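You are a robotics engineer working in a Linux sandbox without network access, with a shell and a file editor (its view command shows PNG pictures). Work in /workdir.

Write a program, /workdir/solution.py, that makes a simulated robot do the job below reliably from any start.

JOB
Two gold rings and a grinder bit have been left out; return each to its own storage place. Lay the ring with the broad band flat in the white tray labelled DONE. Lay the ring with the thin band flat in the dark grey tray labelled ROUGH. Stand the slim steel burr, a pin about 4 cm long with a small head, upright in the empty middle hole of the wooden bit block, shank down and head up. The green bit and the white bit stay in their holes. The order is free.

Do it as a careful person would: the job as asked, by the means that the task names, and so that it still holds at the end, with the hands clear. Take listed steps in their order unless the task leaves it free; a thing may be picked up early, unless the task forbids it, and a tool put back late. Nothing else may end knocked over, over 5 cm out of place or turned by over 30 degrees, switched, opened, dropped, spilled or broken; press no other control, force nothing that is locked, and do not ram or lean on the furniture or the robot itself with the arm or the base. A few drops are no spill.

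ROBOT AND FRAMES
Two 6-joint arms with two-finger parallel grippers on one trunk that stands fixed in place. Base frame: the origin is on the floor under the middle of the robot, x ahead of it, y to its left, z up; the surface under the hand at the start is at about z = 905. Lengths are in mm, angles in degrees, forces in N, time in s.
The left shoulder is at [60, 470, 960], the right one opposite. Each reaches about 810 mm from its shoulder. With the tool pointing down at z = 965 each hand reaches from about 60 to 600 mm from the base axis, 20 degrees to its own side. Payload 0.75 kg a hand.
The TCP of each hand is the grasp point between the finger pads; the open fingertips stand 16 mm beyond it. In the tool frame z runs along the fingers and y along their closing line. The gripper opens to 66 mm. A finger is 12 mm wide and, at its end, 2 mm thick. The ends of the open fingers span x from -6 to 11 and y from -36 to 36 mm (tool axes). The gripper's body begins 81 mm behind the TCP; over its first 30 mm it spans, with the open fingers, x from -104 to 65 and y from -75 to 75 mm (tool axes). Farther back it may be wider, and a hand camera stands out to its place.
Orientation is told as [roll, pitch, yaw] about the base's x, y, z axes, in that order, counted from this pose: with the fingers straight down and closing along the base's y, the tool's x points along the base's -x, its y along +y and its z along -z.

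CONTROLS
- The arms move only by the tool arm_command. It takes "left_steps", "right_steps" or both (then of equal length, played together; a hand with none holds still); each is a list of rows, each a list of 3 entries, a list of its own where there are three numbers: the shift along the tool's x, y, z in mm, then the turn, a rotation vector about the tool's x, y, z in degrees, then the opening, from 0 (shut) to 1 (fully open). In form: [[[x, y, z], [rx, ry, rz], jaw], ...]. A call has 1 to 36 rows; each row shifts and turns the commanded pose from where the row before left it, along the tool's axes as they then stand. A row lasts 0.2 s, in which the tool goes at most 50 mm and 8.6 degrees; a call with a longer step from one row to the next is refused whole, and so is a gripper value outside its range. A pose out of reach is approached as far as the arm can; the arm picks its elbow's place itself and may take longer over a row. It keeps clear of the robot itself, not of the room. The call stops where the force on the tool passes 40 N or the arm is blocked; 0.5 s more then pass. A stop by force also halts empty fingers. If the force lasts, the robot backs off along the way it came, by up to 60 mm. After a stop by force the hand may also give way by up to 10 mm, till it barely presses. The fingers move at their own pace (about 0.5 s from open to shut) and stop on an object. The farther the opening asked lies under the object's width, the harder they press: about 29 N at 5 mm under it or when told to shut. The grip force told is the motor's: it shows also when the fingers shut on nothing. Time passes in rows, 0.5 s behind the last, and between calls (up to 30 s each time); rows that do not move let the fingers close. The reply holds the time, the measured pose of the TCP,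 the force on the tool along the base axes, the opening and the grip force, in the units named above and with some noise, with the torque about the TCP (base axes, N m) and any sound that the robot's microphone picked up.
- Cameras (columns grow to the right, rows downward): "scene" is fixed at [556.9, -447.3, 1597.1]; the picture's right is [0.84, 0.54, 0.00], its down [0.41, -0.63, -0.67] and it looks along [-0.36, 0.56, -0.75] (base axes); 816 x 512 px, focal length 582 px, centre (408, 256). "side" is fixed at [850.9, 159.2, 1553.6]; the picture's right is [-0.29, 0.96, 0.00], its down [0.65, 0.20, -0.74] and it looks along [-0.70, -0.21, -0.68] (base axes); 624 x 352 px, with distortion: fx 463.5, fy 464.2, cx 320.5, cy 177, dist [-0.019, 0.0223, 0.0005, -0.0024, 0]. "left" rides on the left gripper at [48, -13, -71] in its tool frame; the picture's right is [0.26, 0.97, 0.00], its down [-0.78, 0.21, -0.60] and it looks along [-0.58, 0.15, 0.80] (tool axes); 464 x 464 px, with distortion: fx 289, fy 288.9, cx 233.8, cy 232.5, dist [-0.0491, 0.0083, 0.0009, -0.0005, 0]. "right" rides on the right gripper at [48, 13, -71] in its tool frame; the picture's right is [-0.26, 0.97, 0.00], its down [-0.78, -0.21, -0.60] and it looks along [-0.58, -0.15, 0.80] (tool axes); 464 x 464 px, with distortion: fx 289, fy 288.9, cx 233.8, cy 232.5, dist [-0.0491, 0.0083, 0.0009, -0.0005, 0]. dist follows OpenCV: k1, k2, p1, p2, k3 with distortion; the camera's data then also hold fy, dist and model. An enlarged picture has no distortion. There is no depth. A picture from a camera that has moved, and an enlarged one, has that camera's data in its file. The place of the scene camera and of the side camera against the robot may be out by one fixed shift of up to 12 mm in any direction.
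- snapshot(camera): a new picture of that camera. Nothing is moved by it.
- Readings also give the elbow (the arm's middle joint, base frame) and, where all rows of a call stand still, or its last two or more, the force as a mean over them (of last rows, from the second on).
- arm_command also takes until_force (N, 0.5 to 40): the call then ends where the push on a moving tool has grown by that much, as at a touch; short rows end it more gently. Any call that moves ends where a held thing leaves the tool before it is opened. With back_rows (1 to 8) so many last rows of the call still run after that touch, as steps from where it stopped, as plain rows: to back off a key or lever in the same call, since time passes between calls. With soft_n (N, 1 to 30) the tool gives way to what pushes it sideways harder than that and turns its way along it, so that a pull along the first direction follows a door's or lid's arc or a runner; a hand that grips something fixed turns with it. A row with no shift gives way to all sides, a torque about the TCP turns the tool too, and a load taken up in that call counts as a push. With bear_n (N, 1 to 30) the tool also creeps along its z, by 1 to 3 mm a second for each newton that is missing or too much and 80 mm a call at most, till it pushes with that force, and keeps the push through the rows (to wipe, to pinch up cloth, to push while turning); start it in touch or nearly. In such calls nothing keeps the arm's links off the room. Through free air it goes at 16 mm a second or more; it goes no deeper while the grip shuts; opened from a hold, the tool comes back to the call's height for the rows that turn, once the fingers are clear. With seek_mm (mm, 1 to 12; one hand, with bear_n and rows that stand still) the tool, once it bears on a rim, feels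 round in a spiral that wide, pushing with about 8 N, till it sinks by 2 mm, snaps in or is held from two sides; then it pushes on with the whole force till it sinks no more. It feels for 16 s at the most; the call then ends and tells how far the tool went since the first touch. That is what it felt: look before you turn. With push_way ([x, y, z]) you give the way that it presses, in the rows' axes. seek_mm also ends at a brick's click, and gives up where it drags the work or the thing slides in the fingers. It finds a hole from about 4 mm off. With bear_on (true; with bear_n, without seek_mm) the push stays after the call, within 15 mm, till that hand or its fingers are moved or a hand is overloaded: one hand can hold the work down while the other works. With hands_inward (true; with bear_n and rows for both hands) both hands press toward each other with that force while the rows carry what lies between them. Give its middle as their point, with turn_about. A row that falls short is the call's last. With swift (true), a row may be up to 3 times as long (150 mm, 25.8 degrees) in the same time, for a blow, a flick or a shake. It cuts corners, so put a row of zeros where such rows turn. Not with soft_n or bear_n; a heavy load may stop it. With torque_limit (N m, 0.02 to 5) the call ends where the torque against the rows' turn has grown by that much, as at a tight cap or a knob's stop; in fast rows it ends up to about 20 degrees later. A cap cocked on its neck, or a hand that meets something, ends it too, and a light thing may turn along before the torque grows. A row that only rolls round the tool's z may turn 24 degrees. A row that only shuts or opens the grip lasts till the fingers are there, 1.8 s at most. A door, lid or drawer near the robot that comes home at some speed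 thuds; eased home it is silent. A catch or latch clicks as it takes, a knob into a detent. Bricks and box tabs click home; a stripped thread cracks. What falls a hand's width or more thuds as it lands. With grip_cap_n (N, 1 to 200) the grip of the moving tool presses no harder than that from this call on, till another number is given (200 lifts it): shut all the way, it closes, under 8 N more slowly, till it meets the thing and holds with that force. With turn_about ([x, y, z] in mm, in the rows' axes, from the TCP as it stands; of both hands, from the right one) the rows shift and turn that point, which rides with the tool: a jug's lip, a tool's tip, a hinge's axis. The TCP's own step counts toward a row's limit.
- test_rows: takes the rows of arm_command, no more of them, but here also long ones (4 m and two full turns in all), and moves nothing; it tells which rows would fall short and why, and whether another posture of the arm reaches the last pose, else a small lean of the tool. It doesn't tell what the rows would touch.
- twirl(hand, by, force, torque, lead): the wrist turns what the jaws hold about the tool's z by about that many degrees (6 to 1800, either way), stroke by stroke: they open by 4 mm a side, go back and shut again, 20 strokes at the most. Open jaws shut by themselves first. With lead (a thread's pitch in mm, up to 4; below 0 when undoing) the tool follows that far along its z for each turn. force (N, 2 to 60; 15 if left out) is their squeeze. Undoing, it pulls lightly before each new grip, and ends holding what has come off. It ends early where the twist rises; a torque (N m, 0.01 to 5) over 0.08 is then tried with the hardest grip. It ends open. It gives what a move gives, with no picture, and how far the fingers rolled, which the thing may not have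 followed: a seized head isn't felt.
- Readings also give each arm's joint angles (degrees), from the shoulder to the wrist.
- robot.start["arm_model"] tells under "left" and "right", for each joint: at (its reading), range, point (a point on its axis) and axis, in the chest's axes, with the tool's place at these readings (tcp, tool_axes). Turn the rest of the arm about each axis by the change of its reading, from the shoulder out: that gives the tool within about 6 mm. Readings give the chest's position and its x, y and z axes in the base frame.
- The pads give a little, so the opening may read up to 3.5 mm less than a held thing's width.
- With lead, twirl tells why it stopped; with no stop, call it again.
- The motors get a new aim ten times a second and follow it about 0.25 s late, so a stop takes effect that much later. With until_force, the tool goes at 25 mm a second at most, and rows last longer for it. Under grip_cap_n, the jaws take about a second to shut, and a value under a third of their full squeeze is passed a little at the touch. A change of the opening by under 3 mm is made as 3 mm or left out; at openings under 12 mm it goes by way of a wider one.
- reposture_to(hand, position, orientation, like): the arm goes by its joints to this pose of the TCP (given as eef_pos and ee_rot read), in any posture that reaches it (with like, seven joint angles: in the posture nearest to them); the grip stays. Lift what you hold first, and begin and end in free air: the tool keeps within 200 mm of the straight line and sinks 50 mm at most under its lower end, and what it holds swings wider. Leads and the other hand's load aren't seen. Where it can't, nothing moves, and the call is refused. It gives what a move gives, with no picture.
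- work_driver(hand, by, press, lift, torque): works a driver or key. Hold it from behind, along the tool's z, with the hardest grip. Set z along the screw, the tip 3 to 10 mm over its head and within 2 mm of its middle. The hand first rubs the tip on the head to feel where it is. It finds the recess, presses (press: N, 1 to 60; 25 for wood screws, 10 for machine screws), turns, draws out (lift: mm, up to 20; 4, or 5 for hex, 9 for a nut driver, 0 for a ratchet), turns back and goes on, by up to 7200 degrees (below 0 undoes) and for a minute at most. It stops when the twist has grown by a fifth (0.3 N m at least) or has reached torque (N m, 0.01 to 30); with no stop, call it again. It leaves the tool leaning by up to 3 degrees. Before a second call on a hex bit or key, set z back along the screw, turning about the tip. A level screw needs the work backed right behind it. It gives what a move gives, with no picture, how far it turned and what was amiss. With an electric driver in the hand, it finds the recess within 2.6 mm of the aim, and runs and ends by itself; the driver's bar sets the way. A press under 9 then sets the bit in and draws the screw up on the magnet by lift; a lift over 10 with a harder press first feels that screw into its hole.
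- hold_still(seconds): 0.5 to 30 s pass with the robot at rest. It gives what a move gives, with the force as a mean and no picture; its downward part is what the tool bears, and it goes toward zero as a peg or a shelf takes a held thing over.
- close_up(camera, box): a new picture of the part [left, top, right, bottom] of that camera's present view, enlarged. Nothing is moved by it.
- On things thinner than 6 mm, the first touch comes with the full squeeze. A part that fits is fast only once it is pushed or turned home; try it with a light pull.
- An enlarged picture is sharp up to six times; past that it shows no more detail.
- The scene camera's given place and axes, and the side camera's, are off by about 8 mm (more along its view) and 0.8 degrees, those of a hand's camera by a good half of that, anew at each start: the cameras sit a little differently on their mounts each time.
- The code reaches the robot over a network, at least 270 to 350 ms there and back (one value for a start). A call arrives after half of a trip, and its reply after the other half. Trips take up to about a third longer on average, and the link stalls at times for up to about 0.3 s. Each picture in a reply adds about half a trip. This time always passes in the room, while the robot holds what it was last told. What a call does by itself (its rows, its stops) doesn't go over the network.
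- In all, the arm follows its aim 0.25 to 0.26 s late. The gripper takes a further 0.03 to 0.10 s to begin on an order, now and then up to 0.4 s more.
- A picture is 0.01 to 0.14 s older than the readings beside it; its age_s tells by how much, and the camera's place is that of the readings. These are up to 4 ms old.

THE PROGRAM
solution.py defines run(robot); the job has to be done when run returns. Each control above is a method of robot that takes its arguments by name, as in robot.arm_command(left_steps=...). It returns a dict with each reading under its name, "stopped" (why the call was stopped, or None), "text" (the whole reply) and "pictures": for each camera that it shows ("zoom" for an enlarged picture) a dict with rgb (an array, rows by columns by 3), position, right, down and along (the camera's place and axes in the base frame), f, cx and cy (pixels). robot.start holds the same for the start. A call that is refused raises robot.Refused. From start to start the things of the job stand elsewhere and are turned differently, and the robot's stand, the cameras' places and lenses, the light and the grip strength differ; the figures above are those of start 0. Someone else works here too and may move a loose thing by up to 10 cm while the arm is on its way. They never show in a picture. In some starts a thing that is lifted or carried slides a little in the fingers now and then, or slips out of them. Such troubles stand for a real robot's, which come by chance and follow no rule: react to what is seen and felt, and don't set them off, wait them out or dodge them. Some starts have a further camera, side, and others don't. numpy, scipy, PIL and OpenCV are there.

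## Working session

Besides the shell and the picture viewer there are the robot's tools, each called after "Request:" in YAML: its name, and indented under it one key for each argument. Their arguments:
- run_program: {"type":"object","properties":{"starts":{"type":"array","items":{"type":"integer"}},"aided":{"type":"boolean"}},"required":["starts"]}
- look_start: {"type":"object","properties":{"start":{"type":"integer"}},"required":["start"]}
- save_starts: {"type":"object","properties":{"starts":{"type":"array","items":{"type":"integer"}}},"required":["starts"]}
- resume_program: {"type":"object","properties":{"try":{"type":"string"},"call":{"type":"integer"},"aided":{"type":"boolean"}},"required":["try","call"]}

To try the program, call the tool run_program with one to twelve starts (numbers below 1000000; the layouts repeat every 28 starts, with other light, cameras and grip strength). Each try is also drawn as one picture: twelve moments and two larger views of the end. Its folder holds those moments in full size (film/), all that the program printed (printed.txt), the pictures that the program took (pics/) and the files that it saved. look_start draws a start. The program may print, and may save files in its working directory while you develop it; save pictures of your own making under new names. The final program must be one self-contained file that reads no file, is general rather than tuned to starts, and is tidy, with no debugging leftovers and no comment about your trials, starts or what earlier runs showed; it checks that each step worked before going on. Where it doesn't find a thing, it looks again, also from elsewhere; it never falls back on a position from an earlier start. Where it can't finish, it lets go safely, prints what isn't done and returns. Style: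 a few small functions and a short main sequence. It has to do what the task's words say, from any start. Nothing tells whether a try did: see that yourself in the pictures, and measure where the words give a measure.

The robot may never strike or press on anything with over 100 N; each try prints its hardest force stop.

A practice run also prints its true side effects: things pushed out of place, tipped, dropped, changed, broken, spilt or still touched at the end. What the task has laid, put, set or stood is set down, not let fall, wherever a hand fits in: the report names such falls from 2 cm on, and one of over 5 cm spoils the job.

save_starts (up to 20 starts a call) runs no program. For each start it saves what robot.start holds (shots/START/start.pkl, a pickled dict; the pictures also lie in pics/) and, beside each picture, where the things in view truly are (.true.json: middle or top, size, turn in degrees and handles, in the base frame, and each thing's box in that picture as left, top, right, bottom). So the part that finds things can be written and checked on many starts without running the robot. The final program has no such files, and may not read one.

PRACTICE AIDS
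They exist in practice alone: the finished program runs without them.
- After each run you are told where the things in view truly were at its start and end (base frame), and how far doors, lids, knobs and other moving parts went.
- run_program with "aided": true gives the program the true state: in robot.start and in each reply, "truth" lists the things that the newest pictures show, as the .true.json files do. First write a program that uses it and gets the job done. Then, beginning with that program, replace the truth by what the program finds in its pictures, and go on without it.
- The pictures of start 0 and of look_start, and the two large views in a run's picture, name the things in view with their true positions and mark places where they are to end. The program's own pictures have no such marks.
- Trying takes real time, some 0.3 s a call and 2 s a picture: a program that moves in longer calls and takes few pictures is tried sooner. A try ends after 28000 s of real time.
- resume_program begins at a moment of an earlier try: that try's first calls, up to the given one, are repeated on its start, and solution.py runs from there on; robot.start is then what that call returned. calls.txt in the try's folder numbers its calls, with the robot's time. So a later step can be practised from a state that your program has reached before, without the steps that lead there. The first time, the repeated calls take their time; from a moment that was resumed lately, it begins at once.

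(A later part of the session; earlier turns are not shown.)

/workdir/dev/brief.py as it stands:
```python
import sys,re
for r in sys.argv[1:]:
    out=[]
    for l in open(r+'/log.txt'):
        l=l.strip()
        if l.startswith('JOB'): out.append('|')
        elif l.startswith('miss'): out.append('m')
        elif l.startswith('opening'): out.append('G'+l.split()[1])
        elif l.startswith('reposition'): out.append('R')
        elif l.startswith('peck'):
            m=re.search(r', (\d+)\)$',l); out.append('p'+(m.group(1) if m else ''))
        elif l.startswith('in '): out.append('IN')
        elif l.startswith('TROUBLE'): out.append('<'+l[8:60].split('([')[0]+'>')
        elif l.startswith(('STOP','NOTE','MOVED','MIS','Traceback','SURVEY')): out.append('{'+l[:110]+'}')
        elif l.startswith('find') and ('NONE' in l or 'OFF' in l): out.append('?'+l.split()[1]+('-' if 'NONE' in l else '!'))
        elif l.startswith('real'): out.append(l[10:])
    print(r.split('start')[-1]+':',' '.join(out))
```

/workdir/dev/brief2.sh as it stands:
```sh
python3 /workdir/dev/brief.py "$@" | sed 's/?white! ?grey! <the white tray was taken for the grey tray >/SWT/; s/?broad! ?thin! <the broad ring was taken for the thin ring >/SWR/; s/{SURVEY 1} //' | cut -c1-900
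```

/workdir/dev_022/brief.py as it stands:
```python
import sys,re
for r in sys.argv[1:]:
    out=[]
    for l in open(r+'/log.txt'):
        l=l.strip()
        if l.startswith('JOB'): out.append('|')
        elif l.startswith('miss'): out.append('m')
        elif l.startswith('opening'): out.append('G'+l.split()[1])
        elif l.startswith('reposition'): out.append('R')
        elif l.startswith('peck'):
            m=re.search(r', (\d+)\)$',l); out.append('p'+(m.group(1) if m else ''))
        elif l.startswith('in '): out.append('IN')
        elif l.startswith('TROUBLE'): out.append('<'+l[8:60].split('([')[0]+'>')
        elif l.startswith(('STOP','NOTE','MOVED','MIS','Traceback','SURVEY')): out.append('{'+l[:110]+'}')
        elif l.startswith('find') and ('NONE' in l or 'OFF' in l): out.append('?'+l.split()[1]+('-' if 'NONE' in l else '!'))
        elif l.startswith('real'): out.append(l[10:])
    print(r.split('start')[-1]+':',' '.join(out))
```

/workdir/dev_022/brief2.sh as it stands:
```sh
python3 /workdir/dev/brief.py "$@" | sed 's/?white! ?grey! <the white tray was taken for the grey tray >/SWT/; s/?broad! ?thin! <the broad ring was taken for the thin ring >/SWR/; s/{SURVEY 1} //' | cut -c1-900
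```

Request:
run_program:
  starts: [1000,1001,1002,1003,1004,1005,1006,1007,1008,1009,1010,1011]

```text
start 1000: the program ran to its end; ended at 877 s after 511 calls; force stops 0; side effects: none; picture: runs/026_start1000/film.png
truly, at the start (base frame, mm): broad cast ring middle [313.0, 169.0, 908.0], turned 75.0 degrees; white ring tray top [425.0, 340.0, 908.0], turned -58.0 degrees; rough ring middle [330.0, 21.0, 907.0], turned 22.0 degrees; grey ring tray top [461.0, 84.0, 908.0], turned 0.0 degrees; steel burr bit middle [389.0, -50.0, 908.0], turned 90.0 degrees; bit block middle hole top [408.0, -138.0, 915.0], turned 118.0 degrees; white felt bob middle [394.0, -112.0, 935.0], turned 118.0 degrees; green rubber point middle [423.0, -163.0, 936.0], turned 118.0 degrees; wooden bit block middle [408.0, -138.0, 915.0], turned 118.0 degrees; grey ring tray middle [461.0, 84.0, 913.0], turned 0.0 degrees; white ring tray middle [425.0, 340.0, 913.0], turned -58.0 degrees; wooden ring stick middle [568.0, 110.0, 916.0], turned 94.0 degrees; blow gun trigger middle [572.0, -163.0, 914.0], turned to -0.0 degrees (shut 0.0, open 14.0); blue blow gun middle [596.0, -135.0, 914.0], turned 90.0 degrees; yellow polishing cloth middle [652.0, 252.0, 906.0], its own corners [[740.0, 168.0, 906.0], [736.0, 335.0, 907.0], [569.0, 333.0, 908.0], [572.0, 167.0, 906.0]], 100% lying open; red rouge bar middle [650.0, 40.0, 916.0], turned 100.0 degrees
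truly, at the end (base frame, mm): broad cast ring middle [424.0, 346.0, 912.0], turned 102.0 degrees; white ring tray top [426.0, 344.0, 908.0], turned -58.0 degrees; rough ring middle [457.0, 83.0, 911.0], turned 48.0 degrees; grey ring tray top [458.0, 81.0, 908.0], turned 0.0 degrees; steel burr bit middle [410.0, -139.0, 934.0], turned -132.0 degrees; bit block middle hole top [409.0, -138.0, 915.0], turned 118.0 degrees; white ring tray middle [426.0, 344.0, 913.0], turned -58.0 degrees; green rubber point middle [423.0, -163.0, 936.0], turned 118.0 degrees; wooden bit block middle [409.0, -138.0, 915.0], turned 118.0 degrees; white felt bob middle [395.0, -111.0, 935.0], turned 118.0 degrees; red air cock middle [608.0, -470.0, 967.0], turned to 90.0 degrees (shut 0.0, open 90.0); grey ring tray middle [458.0, 81.0, 913.0], turned 0.0 degrees; vice jaw middle [282.0, -770.0, 975.0], slid to -0.0 (shut 0.0, open 80.0); blow gun trigger middle [572.0, -163.0, 914.0], turned to -0.0 degrees (shut 0.0, open 14.0); vice screw bar middle [207.0, -770.0, 951.0], turned to -0.0 degrees (shut 0.0, open 200.0); blue blow gun middle [596.0, -135.0, 914.0], turned 90.0 degrees
truly, parts that move: blow gun trigger turns from 0 (shut) to 14 (open) degrees: -0 at the start, -0 to -0 on the way, -0 at the end; red air cock turns from 0 (shut) to 90 (open) degrees: 90 at the start, 90 to 90 on the way, 90 at the end; vice jaw slides from 0 (shut) to 80 (open) mm: -0 at the start, -0 to -0 on the way, -0 at the end; vice screw bar turns from 0 (shut) to 200 (open) degrees: -0 at the start, -0 to -0 on the way, -0 at the end; cotton polishing mop turns from 0 (shut) to 360 (open) degrees: 0 at the start, 0 to 0 on the way, 0 at the end; press ram slides from 0 (shut) to 42 (open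) mm: 0 at the start, 0 to 0 on the way, 0 at the end; bench scale tare button slides from 0 (shut) to 2 (open) mm: -0 at the start, -0 to -0 on the way, -0 at the end

start 1001: the program ran to its end; ended at 533 s after 319 calls; force stops 0; side effects: none; picture: runs/026_start1001/film.png
truly, at the start (base frame, mm): broad cast ring middle [357.0, 114.0, 908.0], turned 63.0 degrees; white ring tray top [449.0, 196.0, 908.0], turned 177.0 degrees; rough ring middle [309.0, -63.0, 907.0], turned -166.0 degrees; grey ring tray top [431.0, -37.0, 908.0], turned 137.0 degrees; steel burr bit middle [389.0, -150.0, 908.0], turned 90.0 degrees; bit block middle hole top [513.0, -332.0, 915.0], turned -129.0 degrees; grey ring tray middle [431.0, -37.0, 913.0], turned 137.0 degrees; white ring tray middle [449.0, 196.0, 913.0], turned 177.0 degrees; green rubber point middle [530.0, -309.0, 936.0], turned -129.0 degrees; white felt bob middle [494.0, -355.0, 935.0], turned -129.0 degrees; wooden bit block middle [513.0, -332.0, 915.0], turned -129.0 degrees; blow gun trigger middle [572.0, -263.0, 914.0], turned to -0.0 degrees (shut 0.0, open 14.0); wooden ring stick middle [568.0, 10.0, 916.0], turned 94.0 degrees; blue blow gun middle [596.0, -235.0, 914.0], turned 90.0 degrees; red rouge bar middle [650.0, -60.0, 916.0], turned 100.0 degrees; steel ring peg middle [700.0, -150.0, 947.0], turned 90.0 degrees
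truly, at the end (base frame, mm): broad cast ring middle [445.0, 192.0, 912.0], turned 74.0 degrees; white ring tray top [447.0, 193.0, 908.0], turned 177.0 degrees; rough ring middle [413.0, -43.0, 911.0], turned -176.0 degrees; grey ring tray top [427.0, -35.0, 908.0], turned 137.0 degrees; steel burr bit middle [514.0, -331.0, 934.0], turned 58.0 degrees; bit block middle hole top [513.0, -332.0, 915.0], turned -129.0 degrees; white felt bob middle [494.0, -355.0, 935.0], turned -129.0 degrees; wooden bit block middle [513.0, -332.0, 915.0], turned -129.0 degrees; green rubber point middle [531.0, -309.0, 936.0], turned -129.0 degrees; white ring tray middle [447.0, 193.0, 913.0], turned 177.0 degrees; blow gun trigger middle [572.0, -263.0, 914.0], turned to -0.0 degrees (shut 0.0, open 14.0); blue blow gun middle [596.0, -235.0, 914.0], turned 90.0 degrees; red air cock middle [608.0, -570.0, 967.0], turned to 90.0 degrees (shut 0.0, open 90.0); grey ring tray middle [427.0, -35.0, 913.0], turned 137.0 degrees; blue blow gun hose middle [668.0, -348.0, 910.0]
truly, parts that move: blow gun trigger turns from 0 (shut) to 14 (open) degrees: -0 at the start, -0 to -0 on the way, -0 at the end; red air cock turns from 0 (shut) to 90 (open) degrees: 90 at the start, 90 to 90 on the way, 90 at the end; bench scale tare button slides from 0 (shut) to 2 (open) mm: -0 at the start, -0 to -0 on the way, -0 at the end

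start 1002: the program ran to its end; ended at 458 s after 267 calls; force stops 0; side effects: none; picture: runs/026_start1002/film.png
truly, at the start (base frame, mm): broad cast ring middle [281.0, 279.0, 908.0], turned -155.0 degrees; white ring tray top [401.0, 339.0, 908.0], turned 0.0 degrees; rough ring middle [303.0, 71.0, 907.0], turned 60.0 degrees; grey ring tray top [440.0, 50.0, 908.0], turned 90.0 degrees; steel burr bit middle [339.0, -50.0, 908.0], turned 90.0 degrees; bit block middle hole top [350.0, -212.0, 915.0], turned -74.0 degrees; green rubber point middle [341.0, -184.0, 936.0], turned -74.0 degrees; grey ring tray middle [440.0, 50.0, 913.0], turned 90.0 degrees; wooden bit block middle [350.0, -212.0, 915.0], turned -74.0 degrees; white ring tray middle [401.0, 339.0, 913.0], turned 0.0 degrees; white felt bob middle [358.0, -241.0, 935.0], turned -74.0 degrees; wooden ring stick middle [518.0, 110.0, 916.0], turned 94.0 degrees; blow gun trigger middle [522.0, -163.0, 914.0], turned to -0.0 degrees (shut 0.0, open 14.0); blue blow gun middle [546.0, -135.0, 914.0], turned 90.0 degrees; yellow polishing cloth middle [602.0, 252.0, 906.0], its own corners [[690.0, 168.0, 906.0], [686.0, 335.0, 907.0], [519.0, 333.0, 908.0], [522.0, 167.0, 906.0]], 100% lying open; red rouge bar middle [600.0, 40.0, 916.0], turned 100.0 degrees
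truly, at the end (base frame, mm): broad cast ring middle [394.0, 339.0, 912.0], turned -132.0 degrees; white ring tray top [400.0, 335.0, 908.0], turned 0.0 degrees; rough ring middle [437.0, 65.0, 911.0], turned 73.0 degrees; grey ring tray top [437.0, 47.0, 908.0], turned 90.0 degrees; steel burr bit middle [349.0, -213.0, 934.0], turned 111.0 degrees; bit block middle hole top [349.0, -213.0, 915.0], turned -74.0 degrees; white felt bob middle [357.0, -242.0, 935.0], turned -74.0 degrees; white ring tray middle [400.0, 335.0, 913.0], turned 0.0 degrees; wooden bit block middle [349.0, -213.0, 915.0], turned -74.0 degrees; green rubber point middle [340.0, -185.0, 936.0], turned -74.0 degrees; red air cock middle [558.0, -470.0, 967.0], turned to 90.0 degrees (shut 0.0, open 90.0); blow gun trigger middle [522.0, -163.0, 914.0], turned to -0.0 degrees (shut 0.0, open 14.0); blue blow gun middle [546.0, -135.0, 914.0], turned 90.0 degrees; vice jaw middle [232.0, -770.0, 975.0], slid to -0.0 (shut 0.0, open 80.0); cotton polishing mop middle [560.0, -656.0, 1020.0], turned to 0.0 degrees (shut 0.0, open 360.0); yellow polishing cloth middle [602.0, 252.0, 906.0], its own corners [[690.0, 168.0, 906.0], [686.0, 335.0, 907.0], [519.0, 333.0, 908.0], [522.0, 167.0, 906.0]], 100% lying open
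truly, parts that move: blow gun trigger turns from 0 (shut) to 14 (open) degrees: -0 at the start, -0 to -0 on the way, -0 at the end; red air cock turns from 0 (shut) to 90 (open) degrees: 90 at the start, 90 to 90 on the way, 90 at the end; vice jaw slides from 0 (shut) to 80 (open) mm: -0 at the start, -0 to -0 on the way, -0 at the end; cotton polishing mop turns from 0 (shut) to 360 (open) degrees: 0 at the start, 0 to 0 on the way, 0 at the end; bench scale tare button slides from 0 (shut) to 2 (open) mm: -0 at the start, -0 to -0 on the way, -0 at the end; press ram slides from 0 (shut) to 42 (open) mm: 0 at the start, 0 to 0 on the way, 0 at the end

start 1003: the program ran to its end; ended at 455 s after 257 calls; force stops 0; side effects: none; picture: runs/026_start1003/film.png
truly, at the start (base frame, mm): broad cast ring middle [316.0, 227.0, 908.0], turned 122.0 degrees; white ring tray top [417.0, 336.0, 908.0], turned 5.0 degrees; rough ring middle [252.0, 54.0, 907.0], turned -12.0 degrees; grey ring tray top [399.0, 75.0, 908.0], turned 91.0 degrees; steel burr bit middle [339.0, -50.0, 908.0], turned 90.0 degrees; bit block middle hole top [430.0, -209.0, 915.0], turned 87.0 degrees; white felt bob middle [432.0, -179.0, 935.0], turned 87.0 degrees; grey ring tray middle [399.0, 75.0, 913.0], turned 91.0 degrees; white ring tray middle [417.0, 336.0, 913.0], turned 5.0 degrees; green rubber point middle [429.0, -238.0, 936.0], turned 87.0 degrees; wooden bit block middle [430.0, -209.0, 915.0], turned 87.0 degrees; wooden ring stick middle [518.0, 110.0, 916.0], turned 94.0 degrees; blow gun trigger middle [522.0, -163.0, 914.0], turned to -0.0 degrees (shut 0.0, open 14.0); blue blow gun middle [546.0, -135.0, 914.0], turned 90.0 degrees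; yellow polishing cloth middle [602.0, 252.0, 906.0], its own corners [[690.0, 168.0, 906.0], [686.0, 335.0, 907.0], [519.0, 333.0, 908.0], [522.0, 167.0, 906.0]], 100% lying open; red rouge bar middle [600.0, 40.0, 916.0], turned 100.0 degrees
truly, at the end (base frame, mm): broad cast ring middle [418.0, 332.0, 912.0], turned 156.0 degrees; white ring tray top [416.0, 333.0, 908.0], turned 5.0 degrees; rough ring middle [379.0, 80.0, 911.0], turned -8.0 degrees; grey ring tray top [397.0, 71.0, 908.0], turned 91.0 degrees; steel burr bit middle [431.0, -207.0, 934.0], turned 132.0 degrees; bit block middle hole top [430.0, -209.0, 915.0], turned 87.0 degrees; white ring tray middle [416.0, 333.0, 913.0], turned 5.0 degrees; green rubber point middle [429.0, -238.0, 936.0], turned 87.0 degrees; wooden bit block middle [430.0, -209.0, 915.0], turned 87.0 degrees; white felt bob middle [432.0, -179.0, 935.0], turned 87.0 degrees; red air cock middle [558.0, -470.0, 967.0], turned to 90.0 degrees (shut 0.0, open 90.0); blow gun trigger middle [522.0, -163.0, 914.0], turned to -0.0 degrees (shut 0.0, open 14.0); grey ring tray middle [397.0, 71.0, 913.0], turned 91.0 degrees; blue blow gun middle [546.0, -135.0, 914.0], turned 90.0 degrees; vice jaw middle [232.0, -770.0, 975.0], slid to -0.0 (shut 0.0, open 80.0); cotton polishing mop middle [560.0, -656.0, 1020.0], turned to 0.0 degrees (shut 0.0, open 360.0)
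truly, parts that move: blow gun trigger turns from 0 (shut) to 14 (open) degrees: -0 at the start, -0 to -0 on the way, -0 at the end; red air cock turns from 0 (shut) to 90 (open) degrees: 90 at the start, 90 to 90 on the way, 90 at the end; vice jaw slides from 0 (shut) to 80 (open) mm: -0 at the start, -0 to -0 on the way, -0 at the end; press ram slides from 0 (shut) to 42 (open) mm: 0 at the start, 0 to 0 on the way, 0 at the end; bench scale tare button slides from 0 (shut) to 2 (open) mm: -0 at the start, -0 to -0 on the way, -0 at the end; cotton polishing mop turns from 0 (shut) to 360 (open) degrees: 0 at the start, 0 to 0 on the way, 0 at the end

start 1004: the program ran to its end; ended at 683 s after 438 calls; force stops 0; side effects: none; picture: runs/026_start1004/film.png
truly, at the start (base frame, mm): broad cast ring middle [305.0, 89.0, 908.0], turned -13.0 degrees; white ring tray top [418.0, 236.0, 908.0], turned -127.0 degrees; rough ring middle [393.0, 31.0, 907.0], turned 79.0 degrees; grey ring tray top [462.0, 49.0, 908.0], turned -85.0 degrees; steel burr bit middle [389.0, -50.0, 908.0], turned 90.0 degrees; bit block middle hole top [496.0, -103.0, 915.0], turned -99.0 degrees; white ring tray middle [418.0, 236.0, 913.0], turned -127.0 degrees; white felt bob middle [491.0, -133.0, 935.0], turned -99.0 degrees; green rubber point middle [499.0, -74.0, 936.0], turned -99.0 degrees; wooden bit block middle [496.0, -103.0, 915.0], turned -99.0 degrees; grey ring tray middle [462.0, 49.0, 913.0], turned -85.0 degrees; wooden ring stick middle [568.0, 110.0, 916.0], turned 94.0 degrees; blow gun trigger middle [572.0, -163.0, 914.0], turned to -0.0 degrees (shut 0.0, open 14.0); blue blow gun middle [596.0, -135.0, 914.0], turned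 90.0 degrees; yellow polishing cloth middle [652.0, 252.0, 906.0], its own corners [[740.0, 168.0, 906.0], [736.0, 335.0, 907.0], [569.0, 333.0, 908.0], [572.0, 167.0, 906.0]], 100% lying open; red rouge bar middle [650.0, 40.0, 916.0], turned 100.0 degrees
truly, at the end (base frame, mm): broad cast ring middle [409.0, 232.0, 912.0], turned 12.0 degrees; white ring tray top [416.0, 232.0, 908.0], turned -127.0 degrees; rough ring middle [460.0, 57.0, 911.0], turned 34.0 degrees; grey ring tray top [464.0, 50.0, 908.0], turned -85.0 degrees; steel burr bit middle [499.0, -103.0, 934.0], turned 56.0 degrees; bit block middle hole top [498.0, -105.0, 915.0], turned -99.0 degrees; white ring tray middle [416.0, 232.0, 913.0], turned -127.0 degrees; white felt bob middle [493.0, -134.0, 935.0], turned -99.0 degrees; red air cock middle [608.0, -470.0, 967.0], turned to 90.0 degrees (shut 0.0, open 90.0); vice jaw middle [282.0, -770.0, 975.0], slid to -0.0 (shut 0.0, open 80.0); wooden bit block middle [498.0, -105.0, 915.0], turned -99.0 degrees; bench scale tare button middle [584.0, 575.0, 924.0], slid to -0.0 (shut 0.0, open 2.0); vice screw bar middle [207.0, -770.0, 951.0], turned to -0.0 degrees (shut 0.0, open 200.0); green rubber point middle [501.0, -76.0, 936.0], turned -99.0 degrees; blow gun trigger middle [572.0, -163.0, 914.0], turned to -0.0 degrees (shut 0.0, open 14.0); grey ring tray middle [464.0, 50.0, 913.0], turned -85.0 degrees
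truly, parts that move: blow gun trigger turns from 0 (shut) to 14 (open) degrees: -0 at the start, -0 to -0 on the way, -0 at the end; red air cock turns from 0 (shut) to 90 (open) degrees: 90 at the start, 90 to 90 on the way, 90 at the end; vice jaw slides from 0 (shut) to 80 (open) mm: -0 at the start, -0 to -0 on the way, -0 at the end; vice screw bar turns from 0 (shut) to 200 (open) degrees: -0 at the start, -0 to -0 on the way, -0 at the end; bench scale tare button slides from 0 (shut) to 2 (open) mm: -0 at the start, -0 to -0 on the way, -0 at the end; cotton polishing mop turns from 0 (shut) to 360 (open) degrees: 0 at the start, 0 to 0 on the way, 0 at the end

start 1005: the program ran to its end; ended at 575 s after 364 calls; force stops 0; side effects: none; picture: runs/026_start1005/film.png
truly, at the start (base frame, mm): broad cast ring middle [339.0, 75.0, 908.0], turned -76.0 degrees; white ring tray top [322.0, 284.0, 908.0], turned 30.0 degrees; rough ring middle [291.0, -23.0, 907.0], turned -66.0 degrees; grey ring tray top [436.0, -28.0, 908.0], turned 90.0 degrees; steel burr bit middle [339.0, -100.0, 908.0], turned 90.0 degrees; bit block middle hole top [355.0, -279.0, 915.0], turned 21.0 degrees; green rubber point middle [328.0, -290.0, 936.0], turned 21.0 degrees; white felt bob middle [383.0, -268.0, 935.0], turned 21.0 degrees; white ring tray middle [322.0, 284.0, 913.0], turned 30.0 degrees; wooden bit block middle [355.0, -279.0, 915.0], turned 21.0 degrees; grey ring tray middle [436.0, -28.0, 913.0], turned 90.0 degrees; wooden ring stick middle [518.0, 60.0, 916.0], turned 94.0 degrees; blow gun trigger middle [522.0, -213.0, 914.0], turned to -0.0 degrees (shut 0.0, open 14.0); blue blow gun middle [546.0, -185.0, 914.0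], turned 90.0 degrees; red rouge bar middle [600.0, -10.0, 916.0], turned 100.0 degrees; yellow polishing cloth middle [602.0, 202.0, 906.0], its own corners [[690.0, 118.0, 906.0], [686.0, 285.0, 907.0], [519.0, 283.0, 908.0], [522.0, 117.0, 906.0]], 100% lying open
truly, at the end (base frame, mm): broad cast ring middle [318.0, 281.0, 912.0], turned -48.0 degrees; white ring tray top [320.0, 281.0, 908.0], turned 30.0 degrees; rough ring middle [431.0, -28.0, 911.0], turned -98.0 degrees; grey ring tray top [432.0, -25.0, 908.0], turned 90.0 degrees; steel burr bit middle [354.0, -277.0, 934.0], turned 172.0 degrees; bit block middle hole top [355.0, -278.0, 915.0], turned 21.0 degrees; green rubber point middle [326.0, -290.0, 936.0], turned 21.0 degrees; white ring tray middle [320.0, 281.0, 913.0], turned 30.0 degrees; white felt bob middle [383.0, -267.0, 935.0], turned 21.0 degrees; wooden bit block middle [355.0, -278.0, 915.0], turned 21.0 degrees; bench scale tare button middle [534.0, 525.0, 924.0], slid to -0.0 (shut 0.0, open 2.0); red air cock middle [558.0, -520.0, 967.0], turned to 90.0 degrees (shut 0.0, open 90.0); blow gun trigger middle [522.0, -213.0, 914.0], turned to -0.0 degrees (shut 0.0, open 14.0); blue blow gun middle [546.0, -185.0, 914.0], turned 90.0 degrees; blue blow gun hose middle [618.0, -298.0, 910.0]; yellow polishing cloth middle [602.0, 202.0, 906.0], its own corners [[690.0, 118.0, 906.0], [686.0, 285.0, 907.0], [519.0, 283.0, 908.0], [522.0, 117.0, 906.0]], 100% lying open
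truly, parts that move: blow gun trigger turns from 0 (shut) to 14 (open) degrees: -0 at the start, -0 to -0 on the way, -0 at the end; red air cock turns from 0 (shut) to 90 (open) degrees: 90 at the start, 90 to 90 on the way, 90 at the end; bench scale tare button slides from 0 (shut) to 2 (open) mm: -0 at the start, -0 to -0 on the way, -0 at the end; press ram slides from 0 (shut) to 42 (open) mm: 0 at the start, 0 to 0 on the way, 0 at the end

start 1006: the program ran to its end; ended at 629 s after 350 calls; force stops 0; side effects: none; picture: runs/026_start1006/film.png
truly, at the start (base frame, mm): broad cast ring middle [319.0, 65.0, 908.0], turned 109.0 degrees; white ring tray top [292.0, 224.0, 908.0], turned -29.0 degrees; rough ring middle [232.0, 25.0, 907.0], turned -83.0 degrees; grey ring tray top [411.0, 1.0, 908.0], turned -82.0 degrees; steel burr bit middle [339.0, -100.0, 908.0], turned 90.0 degrees; bit block middle hole top [310.0, -219.0, 915.0], turned 107.0 degrees; white felt bob middle [301.0, -190.0, 935.0], turned 107.0 degrees; green rubber point middle [320.0, -246.0, 936.0], turned 107.0 degrees; wooden bit block middle [310.0, -219.0, 915.0], turned 107.0 degrees; white ring tray middle [292.0, 224.0, 913.0], turned -29.0 degrees; grey ring tray middle [411.0, 1.0, 913.0], turned -82.0 degrees; blow gun trigger middle [522.0, -213.0, 914.0], turned to -0.0 degrees (shut 0.0, open 14.0); blue blow gun middle [546.0, -185.0, 914.0], turned 90.0 degrees; wooden ring stick middle [518.0, 60.0, 916.0], turned 94.0 degrees; yellow polishing cloth middle [602.0, 202.0, 906.0], its own corners [[690.0, 118.0, 906.0], [686.0, 285.0, 907.0], [519.0, 283.0, 908.0], [522.0, 117.0, 906.0]], 100% lying open; red rouge bar middle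 [600.0, -10.0, 916.0], turned 100.0 degrees
truly, at the end (base frame, mm): broad cast ring middle [295.0, 233.0, 912.0], turned 81.0 degrees; white ring tray top [295.0, 226.0, 908.0], turned -29.0 degrees; rough ring middle [413.0, 3.0, 911.0], turned 64.0 degrees; grey ring tray top [411.0, 1.0, 908.0], turned -82.0 degrees; steel burr bit middle [309.0, -218.0, 934.0], turned 147.0 degrees; bit block middle hole top [310.0, -219.0, 915.0], turned 107.0 degrees; green rubber point middle [319.0, -246.0, 936.0], turned 107.0 degrees; wooden bit block middle [310.0, -219.0, 915.0], turned 107.0 degrees; white felt bob middle [301.0, -190.0, 935.0], turned 107.0 degrees; white ring tray middle [295.0, 226.0, 913.0], turned -29.0 degrees; red air cock middle [558.0, -520.0, 967.0], turned to 90.0 degrees (shut 0.0, open 90.0); blow gun trigger middle [522.0, -213.0, 914.0], turned to -0.0 degrees (shut 0.0, open 14.0); blue blow gun middle [546.0, -185.0, 914.0], turned 90.0 degrees; blue blow gun hose middle [618.0, -298.0, 910.0]; yellow polishing cloth middle [602.0, 202.0, 906.0], its own corners [[690.0, 118.0, 906.0], [686.0, 285.0, 907.0], [519.0, 283.0, 908.0], [522.0, 117.0, 906.0]], 100% lying open; cotton polishing mop middle [560.0, -706.0, 1020.0], turned to 0.0 degrees (shut 0.0, open 360.0)
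truly, parts that move: blow gun trigger turns from 0 (shut) to 14 (open) degrees: -0 at the start, -0 to -0 on the way, -0 at the end; red air cock turns from 0 (shut) to 90 (open) degrees: 90 at the start, 90 to 90 on the way, 90 at the end; bench scale tare button slides from 0 (shut) to 2 (open) mm: -0 at the start, -0 to -0 on the way, -0 at the end; cotton polishing mop turns from 0 (shut) to 360 (open) degrees: 0 at the start, 0 to 0 on the way, 0 at the end

start 1007: the program ran to its end; ended at 553 s after 347 calls; force stops 0; side effects: none; picture: runs/026_start1007/film.png
truly, at the start (base frame, mm): broad cast ring middle [297.0, 163.0, 908.0], turned -171.0 degrees; white ring tray top [394.0, 271.0, 908.0], turned 40.0 degrees; rough ring middle [386.0, 124.0, 907.0], turned 98.0 degrees; grey ring tray top [411.0, -16.0, 908.0], turned -177.0 degrees; steel burr bit middle [339.0, -100.0, 908.0], turned 90.0 degrees; bit block middle hole top [376.0, -265.0, 915.0], turned -28.0 degrees; white ring tray middle [394.0, 271.0, 913.0], turned 40.0 degrees; green rubber point middle [350.0, -252.0, 936.0], turned -28.0 degrees; grey ring tray middle [411.0, -16.0, 913.0], turned -177.0 degrees; wooden bit block middle [376.0, -265.0, 915.0], turned -28.0 degrees; white felt bob middle [402.0, -279.0, 935.0], turned -28.0 degrees; wooden ring stick middle [518.0, 60.0, 916.0], turned 94.0 degrees; blow gun trigger middle [522.0, -213.0, 914.0], turned to -0.0 degrees (shut 0.0, open 14.0); blue blow gun middle [546.0, -185.0, 914.0], turned 90.0 degrees; yellow polishing cloth middle [602.0, 202.0, 906.0], its own corners [[690.0, 118.0, 906.0], [686.0, 285.0, 907.0], [519.0, 283.0, 908.0], [522.0, 117.0, 906.0]], 100% lying open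; red rouge bar middle [600.0, -10.0, 916.0], turned 100.0 degrees
truly, at the end (base frame, mm): broad cast ring middle [389.0, 269.0, 912.0], turned -168.0 degrees; white ring tray top [394.0, 270.0, 908.0], turned 40.0 degrees; rough ring middle [410.0, -18.0, 911.0], turned 80.0 degrees; grey ring tray top [411.0, -16.0, 908.0], turned -177.0 degrees; steel burr bit middle [376.0, -267.0, 934.0], turned 106.0 degrees; bit block middle hole top [376.0, -265.0, 915.0], turned -28.0 degrees; green rubber point middle [350.0, -252.0, 936.0], turned -28.0 degrees; white felt bob middle [402.0, -279.0, 935.0], turned -28.0 degrees; wooden bit block middle [376.0, -265.0, 915.0], turned -28.0 degrees; white ring tray middle [394.0, 270.0, 913.0], turned 40.0 degrees; red air cock middle [558.0, -520.0, 967.0], turned to 90.0 degrees (shut 0.0, open 90.0); blow gun trigger middle [522.0, -213.0, 914.0], turned to -0.0 degrees (shut 0.0, open 14.0); blue blow gun middle [546.0, -185.0, 914.0], turned 90.0 degrees; blue blow gun hose middle [618.0, -298.0, 910.0]; yellow polishing cloth middle [602.0, 202.0, 906.0], its own corners [[690.0, 118.0, 906.0], [686.0, 285.0, 907.0], [519.0, 283.0, 908.0], [522.0, 117.0, 906.0]], 100% lying open; grey ring tray middle [411.0, -16.0, 913.0], turned -177.0 degrees
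truly, parts that move: blow gun trigger turns from 0 (shut) to 14 (open) degrees: -0 at the start, -0 to -0 on the way, -0 at the end; red air cock turns from 0 (shut) to 90 (open) degrees: 90 at the start, 90 to 90 on the way, 90 at the end; bench scale tare button slides from 0 (shut) to 2 (open) mm: -0 at the start, -0 to -0 on the way, -0 at the end; press ram slides from 0 (shut) to 42 (open) mm: 0 at the start, 0 to 0 on the way, 0 at the end

start 1008: the program ran to its end; ended at 558 s after 321 calls; force stops 0; side effects: none; picture: runs/026_start1008/film.png
truly, at the start (base frame, mm): broad cast ring middle [262.0, 132.0, 908.0], turned 68.0 degrees; white ring tray top [378.0, 236.0, 908.0], turned -33.0 degrees; rough ring middle [304.0, 18.0, 907.0], turned -85.0 degrees; grey ring tray top [414.0, 20.0, 908.0], turned -82.0 degrees; steel burr bit middle [339.0, -100.0, 908.0], turned 90.0 degrees; bit block middle hole top [443.0, -192.0, 915.0], turned -136.0 degrees; white felt bob middle [421.0, -213.0, 935.0], turned -137.0 degrees; white ring tray middle [378.0, 236.0, 913.0], turned -33.0 degrees; grey ring tray middle [414.0, 20.0, 913.0], turned -82.0 degrees; green rubber point middle [463.0, -171.0, 936.0], turned -136.0 degrees; wooden bit block middle [443.0, -192.0, 915.0], turned -136.0 degrees; wooden ring stick middle [518.0, 60.0, 916.0], turned 94.0 degrees; blow gun trigger middle [522.0, -213.0, 914.0], turned to -0.0 degrees (shut 0.0, open 14.0); blue blow gun middle [546.0, -185.0, 914.0], turned 90.0 degrees; yellow polishing cloth middle [602.0, 202.0, 906.0], its own corners [[690.0, 118.0, 906.0], [686.0, 285.0, 907.0], [519.0, 283.0, 908.0], [522.0, 117.0, 906.0]], 100% lying open; red rouge bar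 middle [600.0, -10.0, 916.0], turned 100.0 degrees
truly, at the end (base frame, mm): broad cast ring middle [381.0, 241.0, 912.0], turned 96.0 degrees; white ring tray top [380.0, 239.0, 908.0], turned -33.0 degrees; rough ring middle [409.0, 35.0, 911.0], turned -76.0 degrees; grey ring tray top [412.0, 18.0, 908.0], turned -82.0 degrees; steel burr bit middle [445.0, -193.0, 934.0], turned -30.0 degrees; bit block middle hole top [443.0, -193.0, 915.0], turned -136.0 degrees; white ring tray middle [380.0, 239.0, 913.0], turned -33.0 degrees; white felt bob middle [422.0, -213.0, 935.0], turned -136.0 degrees; wooden bit block middle [443.0, -193.0, 915.0], turned -136.0 degrees; green rubber point middle [464.0, -172.0, 936.0], turned -136.0 degrees; red air cock middle [558.0, -520.0, 967.0], turned to 90.0 degrees (shut 0.0, open 90.0); blow gun trigger middle [522.0, -213.0, 914.0], turned to -0.0 degrees (shut 0.0, open 14.0); blue blow gun middle [546.0, -185.0, 914.0], turned 90.0 degrees; blue blow gun hose middle [618.0, -298.0, 910.0]; yellow polishing cloth middle [602.0, 202.0, 906.0], its own corners [[690.0, 118.0, 906.0], [686.0, 285.0, 907.0], [519.0, 283.0, 908.0], [522.0, 117.0, 906.0]], 100% lying open; grey ring tray middle [412.0, 18.0, 913.0], turned -82.0 degrees
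truly, parts that move: blow gun trigger turns from 0 (shut) to 14 (open) degrees: -0 at the start, -0 to -0 on the way, -0 at the end; red air cock turns from 0 (shut) to 90 (open) degrees: 90 at the start, 90 to 90 on the way, 90 at the end; bench scale tare button slides from 0 (shut) to 2 (open) mm: -0 at the start, -0 to -0 on the way, -0 at the end; press ram slides from 0 (shut) to 42 (open) mm: 0 at the start, 0 to 0 on the way, 0 at the end

start 1009: the program ran to its end; ended at 394 s after 208 calls; force stops 0; side effects: none; picture: runs/026_start1009/film.png
truly, at the start (base frame, mm): broad cast ring middle [233.0, 83.0, 908.0], turned -42.0 degrees; white ring tray top [419.0, 315.0, 908.0], turned 101.0 degrees; rough ring middle [271.0, 9.0, 907.0], turned -3.0 degrees; grey ring tray top [440.0, 0.0, 908.0], turned 90.0 degrees; steel burr bit middle [339.0, -100.0, 908.0], turned 90.0 degrees; bit block middle hole top [343.0, -234.0, 915.0], turned -113.0 degrees; green rubber point middle [353.0, -207.0, 936.0], turned -113.0 degrees; white felt bob middle [332.0, -262.0, 935.0], turned -113.0 degrees; wooden bit block middle [343.0, -234.0, 915.0], turned -113.0 degrees; white ring tray middle [419.0, 315.0, 913.0], turned 101.0 degrees; grey ring tray middle [440.0, 0.0, 913.0], turned 90.0 degrees; wooden ring stick middle [518.0, 60.0, 916.0], turned 94.0 degrees; blow gun trigger middle [522.0, -213.0, 914.0], turned to -0.0 degrees (shut 0.0, open 14.0); yellow polishing cloth middle [602.0, 203.0, 906.0], its own corners [[690.0, 118.0, 906.0], [686.0, 286.0, 907.0], [519.0, 284.0, 908.0], [522.0, 117.0, 906.0]], 100% lying open; blue blow gun middle [546.0, -185.0, 914.0], turned 90.0 degrees; red rouge bar middle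 [600.0, -10.0, 916.0], turned 100.0 degrees
truly, at the end (base frame, mm): broad cast ring middle [415.0, 310.0, 912.0], turned -5.0 degrees; white ring tray top [418.0, 311.0, 908.0], turned 101.0 degrees; rough ring middle [441.0, 16.0, 911.0], turned 6.0 degrees; grey ring tray top [440.0, 0.0, 908.0], turned 90.0 degrees; steel burr bit middle [343.0, -234.0, 934.0], turned -14.0 degrees; bit block middle hole top [344.0, -234.0, 915.0], turned -113.0 degrees; white felt bob middle [332.0, -262.0, 935.0], turned -113.0 degrees; wooden bit block middle [344.0, -234.0, 915.0], turned -113.0 degrees; green rubber point middle [354.0, -207.0, 936.0], turned -112.0 degrees; white ring tray middle [418.0, 311.0, 913.0], turned 101.0 degrees; red air cock middle [558.0, -520.0, 967.0], turned to 90.0 degrees (shut 0.0, open 90.0); bench scale tare button middle [534.0, 525.0, 924.0], slid to -0.0 (shut 0.0, open 2.0); blow gun trigger middle [522.0, -213.0, 914.0], turned to -0.0 degrees (shut 0.0, open 14.0); blue blow gun middle [546.0, -185.0, 914.0], turned 90.0 degrees; blue blow gun hose middle [618.0, -298.0, 910.0]; yellow polishing cloth middle [602.0, 203.0, 906.0], its own corners [[690.0, 118.0, 906.0], [686.0, 286.0, 907.0], [519.0, 284.0, 908.0], [522.0, 117.0, 906.0]], 100% lying open
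truly, parts that move: blow gun trigger turns from 0 (shut) to 14 (open) degrees: -0 at the start, -0 to -0 on the way, -0 at the end; red air cock turns from 0 (shut) to 90 (open) degrees: 90 at the start, 90 to 90 on the way, 90 at the end; bench scale tare button slides from 0 (shut) to 2 (open) mm: -0 at the start, -0 to -0 on the way, -0 at the end; press ram slides from 0 (shut) to 42 (open) mm: 0 at the start, 0 to 0 on the way, 0 at the end

start 1010: the program ran to its end; ended at 712 s after 420 calls; force stops 0; side effects: none; picture: runs/026_start1010/film.png
truly, at the start (base frame, mm): broad cast ring middle [287.0, 134.0, 908.0], turned -30.0 degrees; white ring tray top [487.0, 205.0, 908.0], turned -76.0 degrees; rough ring middle [289.0, 19.0, 907.0], turned -142.0 degrees; grey ring tray top [424.0, -54.0, 908.0], turned 31.0 degrees; steel burr bit middle [389.0, -150.0, 908.0], turned 90.0 degrees; bit block middle hole top [501.0, -272.0, 915.0], turned -170.0 degrees; grey ring tray middle [424.0, -54.0, 913.0], turned 31.0 degrees; white felt bob middle [472.0, -277.0, 935.0], turned -170.0 degrees; white ring tray middle [487.0, 205.0, 913.0], turned -76.0 degrees; wooden bit block middle [501.0, -272.0, 915.0], turned -170.0 degrees; green rubber point middle [530.0, -266.0, 936.0], turned -170.0 degrees; wooden ring stick middle [568.0, 10.0, 916.0], turned 94.0 degrees; blow gun trigger middle [572.0, -263.0, 914.0], turned to -0.0 degrees (shut 0.0, open 14.0); blue blow gun middle [596.0, -235.0, 914.0], turned 90.0 degrees; yellow polishing cloth middle [652.0, 153.0, 906.0], its own corners [[740.0, 68.0, 906.0], [736.0, 236.0, 907.0], [569.0, 234.0, 908.0], [572.0, 67.0, 906.0]], 100% lying open; red rouge bar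 middle [650.0, -60.0, 916.0], turned 100.0 degrees
truly, at the end (base frame, mm): broad cast ring middle [482.0, 206.0, 912.0], turned -1.0 degrees; white ring tray top [485.0, 202.0, 908.0], turned -76.0 degrees; rough ring middle [426.0, -57.0, 911.0], turned -133.0 degrees; grey ring tray top [424.0, -51.0, 908.0], turned 30.0 degrees; steel burr bit middle [502.0, -272.0, 934.0], turned 112.0 degrees; bit block middle hole top [501.0, -271.0, 915.0], turned -171.0 degrees; white felt bob middle [472.0, -276.0, 935.0], turned -171.0 degrees; wooden bit block middle [501.0, -271.0, 915.0], turned -171.0 degrees; green rubber point middle [530.0, -265.0, 936.0], turned -170.0 degrees; white ring tray middle [485.0, 202.0, 913.0], turned -76.0 degrees; blow gun trigger middle [572.0, -263.0, 914.0], turned to -0.0 degrees (shut 0.0, open 14.0); bench scale tare button middle [584.0, 475.0, 924.0], slid to -0.0 (shut 0.0, open 2.0); blue blow gun middle [596.0, -235.0, 914.0], turned 90.0 degrees; grey ring tray middle [424.0, -51.0, 913.0], turned 30.0 degrees; red air cock middle [608.0, -570.0, 967.0], turned to 90.0 degrees (shut 0.0, open 90.0); lot card middle [430.0, 710.0, 905.0], turned -94.0 degrees
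truly, parts that move: blow gun trigger turns from 0 (shut) to 14 (open) degrees: -0 at the start, -0 to -0 on the way, -0 at the end; red air cock turns from 0 (shut) to 90 (open) degrees: 90 at the start, 90 to 90 on the way, 90 at the end; bench scale tare button slides from 0 (shut) to 2 (open) mm: -0 at the start, -0 to -0 on the way, -0 at the end; press ram slides from 0 (shut) to 42 (open) mm: 0 at the start, 0 to 0 on the way, 0 at the end

start 1011: the program ran to its end; ended at 479 s after 280 calls; force stops 0; side effects: none; picture: runs/026_start1011/film.png
truly, at the start (base frame, mm): broad cast ring middle [277.0, 172.0, 908.0], turned 135.0 degrees; white ring tray top [394.0, 268.0, 908.0], turned 50.0 degrees; rough ring middle [293.0, 95.0, 907.0], turned -40.0 degrees; grey ring tray top [402.0, 56.0, 908.0], turned -70.0 degrees; steel burr bit middle [339.0, -50.0, 908.0], turned 90.0 degrees; bit block middle hole top [443.0, -194.0, 915.0], turned -20.0 degrees; white ring tray middle [394.0, 268.0, 913.0], turned 50.0 degrees; green rubber point middle [415.0, -185.0, 936.0], turned -20.0 degrees; grey ring tray middle [402.0, 56.0, 913.0], turned -70.0 degrees; wooden bit block middle [443.0, -194.0, 915.0], turned -20.0 degrees; white felt bob middle [471.0, -204.0, 935.0], turned -20.0 degrees; wooden ring stick middle [518.0, 110.0, 916.0], turned 94.0 degrees; blow gun trigger middle [522.0, -163.0, 914.0], turned to -0.0 degrees (shut 0.0, open 14.0); yellow polishing cloth middle [602.0, 252.0, 906.0], its own corners [[690.0, 168.0, 906.0], [686.0, 335.0, 907.0], [519.0, 333.0, 908.0], [522.0, 167.0, 906.0]], 100% lying open; blue blow gun middle [546.0, -135.0, 914.0], turned 90.0 degrees; red rouge bar middle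 [600.0, 40.0, 916.0], turned 100.0 degrees
truly, at the end (base frame, mm): broad cast ring middle [390.0, 277.0, 912.0], turned 153.0 degrees; white ring tray top [395.0, 269.0, 908.0], turned 50.0 degrees; rough ring middle [398.0, 57.0, 911.0], turned -32.0 degrees; grey ring tray top [401.0, 54.0, 908.0], turned -70.0 degrees; steel burr bit middle [443.0, -195.0, 934.0], turned 111.0 degrees; bit block middle hole top [442.0, -195.0, 915.0], turned -20.0 degrees; white ring tray middle [395.0, 269.0, 913.0], turned 50.0 degrees; green rubber point middle [415.0, -186.0, 936.0], turned -20.0 degrees; white felt bob middle [470.0, -205.0, 935.0], turned -20.0 degrees; wooden bit block middle [442.0, -195.0, 915.0], turned -20.0 degrees; red air cock middle [558.0, -470.0, 967.0], turned to 90.0 degrees (shut 0.0, open 90.0); blow gun trigger middle [522.0, -163.0, 914.0], turned to -0.0 degrees (shut 0.0, open 14.0); grey ring tray middle [401.0, 54.0, 913.0], turned -70.0 degrees; blue blow gun middle [546.0, -135.0, 914.0], turned 90.0 degrees; vice jaw middle [232.0, -770.0, 975.0], slid to -0.0 (shut 0.0, open 80.0); yellow polishing cloth middle [602.0, 252.0, 906.0], its own corners [[690.0, 168.0, 906.0], [686.0, 335.0, 907.0], [519.0, 333.0, 908.0], [522.0, 167.0, 906.0]], 100% lying open
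truly, parts that move: blow gun trigger turns from 0 (shut) to 14 (open) degrees: -0 at the start, -0 to -0 on the way, -0 at the end; red air cock turns from 0 (shut) to 90 (open) degrees: 90 at the start, 90 to 90 on the way, 90 at the end; vice jaw slides from 0 (shut) to 80 (open) mm: -0 at the start, -0 to -0 on the way, -0 at the end; press ram slides from 0 (shut) to 42 (open) mm: 0 at the start, 0 to 0 on the way, 0 at the end; cotton polishing mop turns from 0 (shut) to 360 (open) degrees: 0 at the start, 0 to 0 on the way, 0 at the end; bench scale tare button slides from 0 (shut) to 2 (open) mm: -0 at the start, -0 to -0 on the way, -0 at the end
```

```bash
cd /workdir; dev/brief2.sh runs/026* | sed 's/?[a-z]*! //g'
```

```text
1000: <the white tray was taken for the grey tray None> <the broad ring was taken for the thin ring None> | m G19.4 | m G20.2 <the thin ring does not come to rest where it should > m G20.0 | R m m m m G1.9 <the burr does not come to rest where it should None> R m G1.9 R m G1.9 m m m m m G1.9 {STOP call 354 stopped in row 10 (right hand): the held thing left the tool; the commanded pose is now the meas} {NOTE 354 ['heard: thud']} <the right arm stopped: stopped in row 10 (right hand> ?burr- {SURVEY 2} R m G1.9 m G1.4 p IN | | | 1281 cpu 95
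1001: <the white tray was taken for the grey tray None> <the broad ring was taken for the thin ring None> | m m G20.1 | m m G18.6 <the thin ring does not come to rest where it should > m m G18.6 <the thin ring does not come to rest where it should > m m G18.6 | m m G1.9 p IN | | | 940 cpu 70
1002: <the broad ring was taken for the thin ring None> | m m G20.1 | m m G19.8 | R m G1.9 m m m G1.9 p IN | | | 815 cpu 68
1003: <the white tray was taken for the grey tray None> <the broad ring was taken for the thin ring None> | m G18.6 | m m G18.6 | R m G1.7 m m m G1.7 p IN | | | 812 cpu 65
1004: <the white tray was taken for the grey tray None> <the broad ring was taken for the thin ring None> | m m G18.6 | m G0.0 <the thin ring was not gripped None> m m G20.2 | R m G0.0 <the burr was not gripped None> R m G1.8 m m G1.8 p p p p p p p p IN | | | 1175 cpu 76
1005: <the white tray was taken for the grey tray None> | m G19.7 | m G19.4 ?thin- {SURVEY 2} | R m G1.7 m m G1.7 p p p p p IN | | | 1012 cpu 66
1006: <the white tray was taken for the grey tray None> | m G19.8 | m m m m G19.8 <the thin ring does not come to rest where it should > m G18.4 {STOP call 155 stopped in row 7 (left hand): the held thing left the tool; the commanded pose is now the measur} <the left arm stopped: stopped in row 7 (left hand): > ?thin- {SURVEY 2} m G19.3 | R m G1.6 m G1.8 p IN | | | 1037 cpu 78
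1007: <the white tray was taken for the grey tray None> <the broad ring was taken for the thin ring None> | m m G18.7 | m G18.6 <the thin ring does not come to rest where it should > m m G18.5 | R m m G1.8 m m m G1.8 p p IN | | | 998 cpu 71
1008: <the white tray was taken for the grey tray None> <the broad ring was taken for the thin ring None> | m m G18.6 | m m G19.7 | R m m G1.9 ?burr- {SURVEY 2} m m G1.4 p p p IN | | | 997 cpu 77
1009: <the white tray was taken for the grey tray None> <the broad ring was taken for the thin ring None> | m m G20.0 | m m G19.5 | m m G1.8 p IN | | | 710 cpu 65
1010: <the white tray was taken for the grey tray None> <the broad ring was taken for the thin ring None> | m m G19.7 | m G0.0 <the thin ring was not gripped None> m G19.7 <the thin ring does not come to rest where it should > m m G0.0 <the thin ring was not gripped None> m G18.7 <the thin ring does not come to rest where it should > m G18.4 | R m G1.7 m m G1.7 p p p p IN | | | 1129 cpu 81
1011: <the white tray was taken for the grey tray None> | m m m G19.5 | m m G19.8 | R m m G1.8 m m G1.8 p IN | | | 861 cpu 70
```

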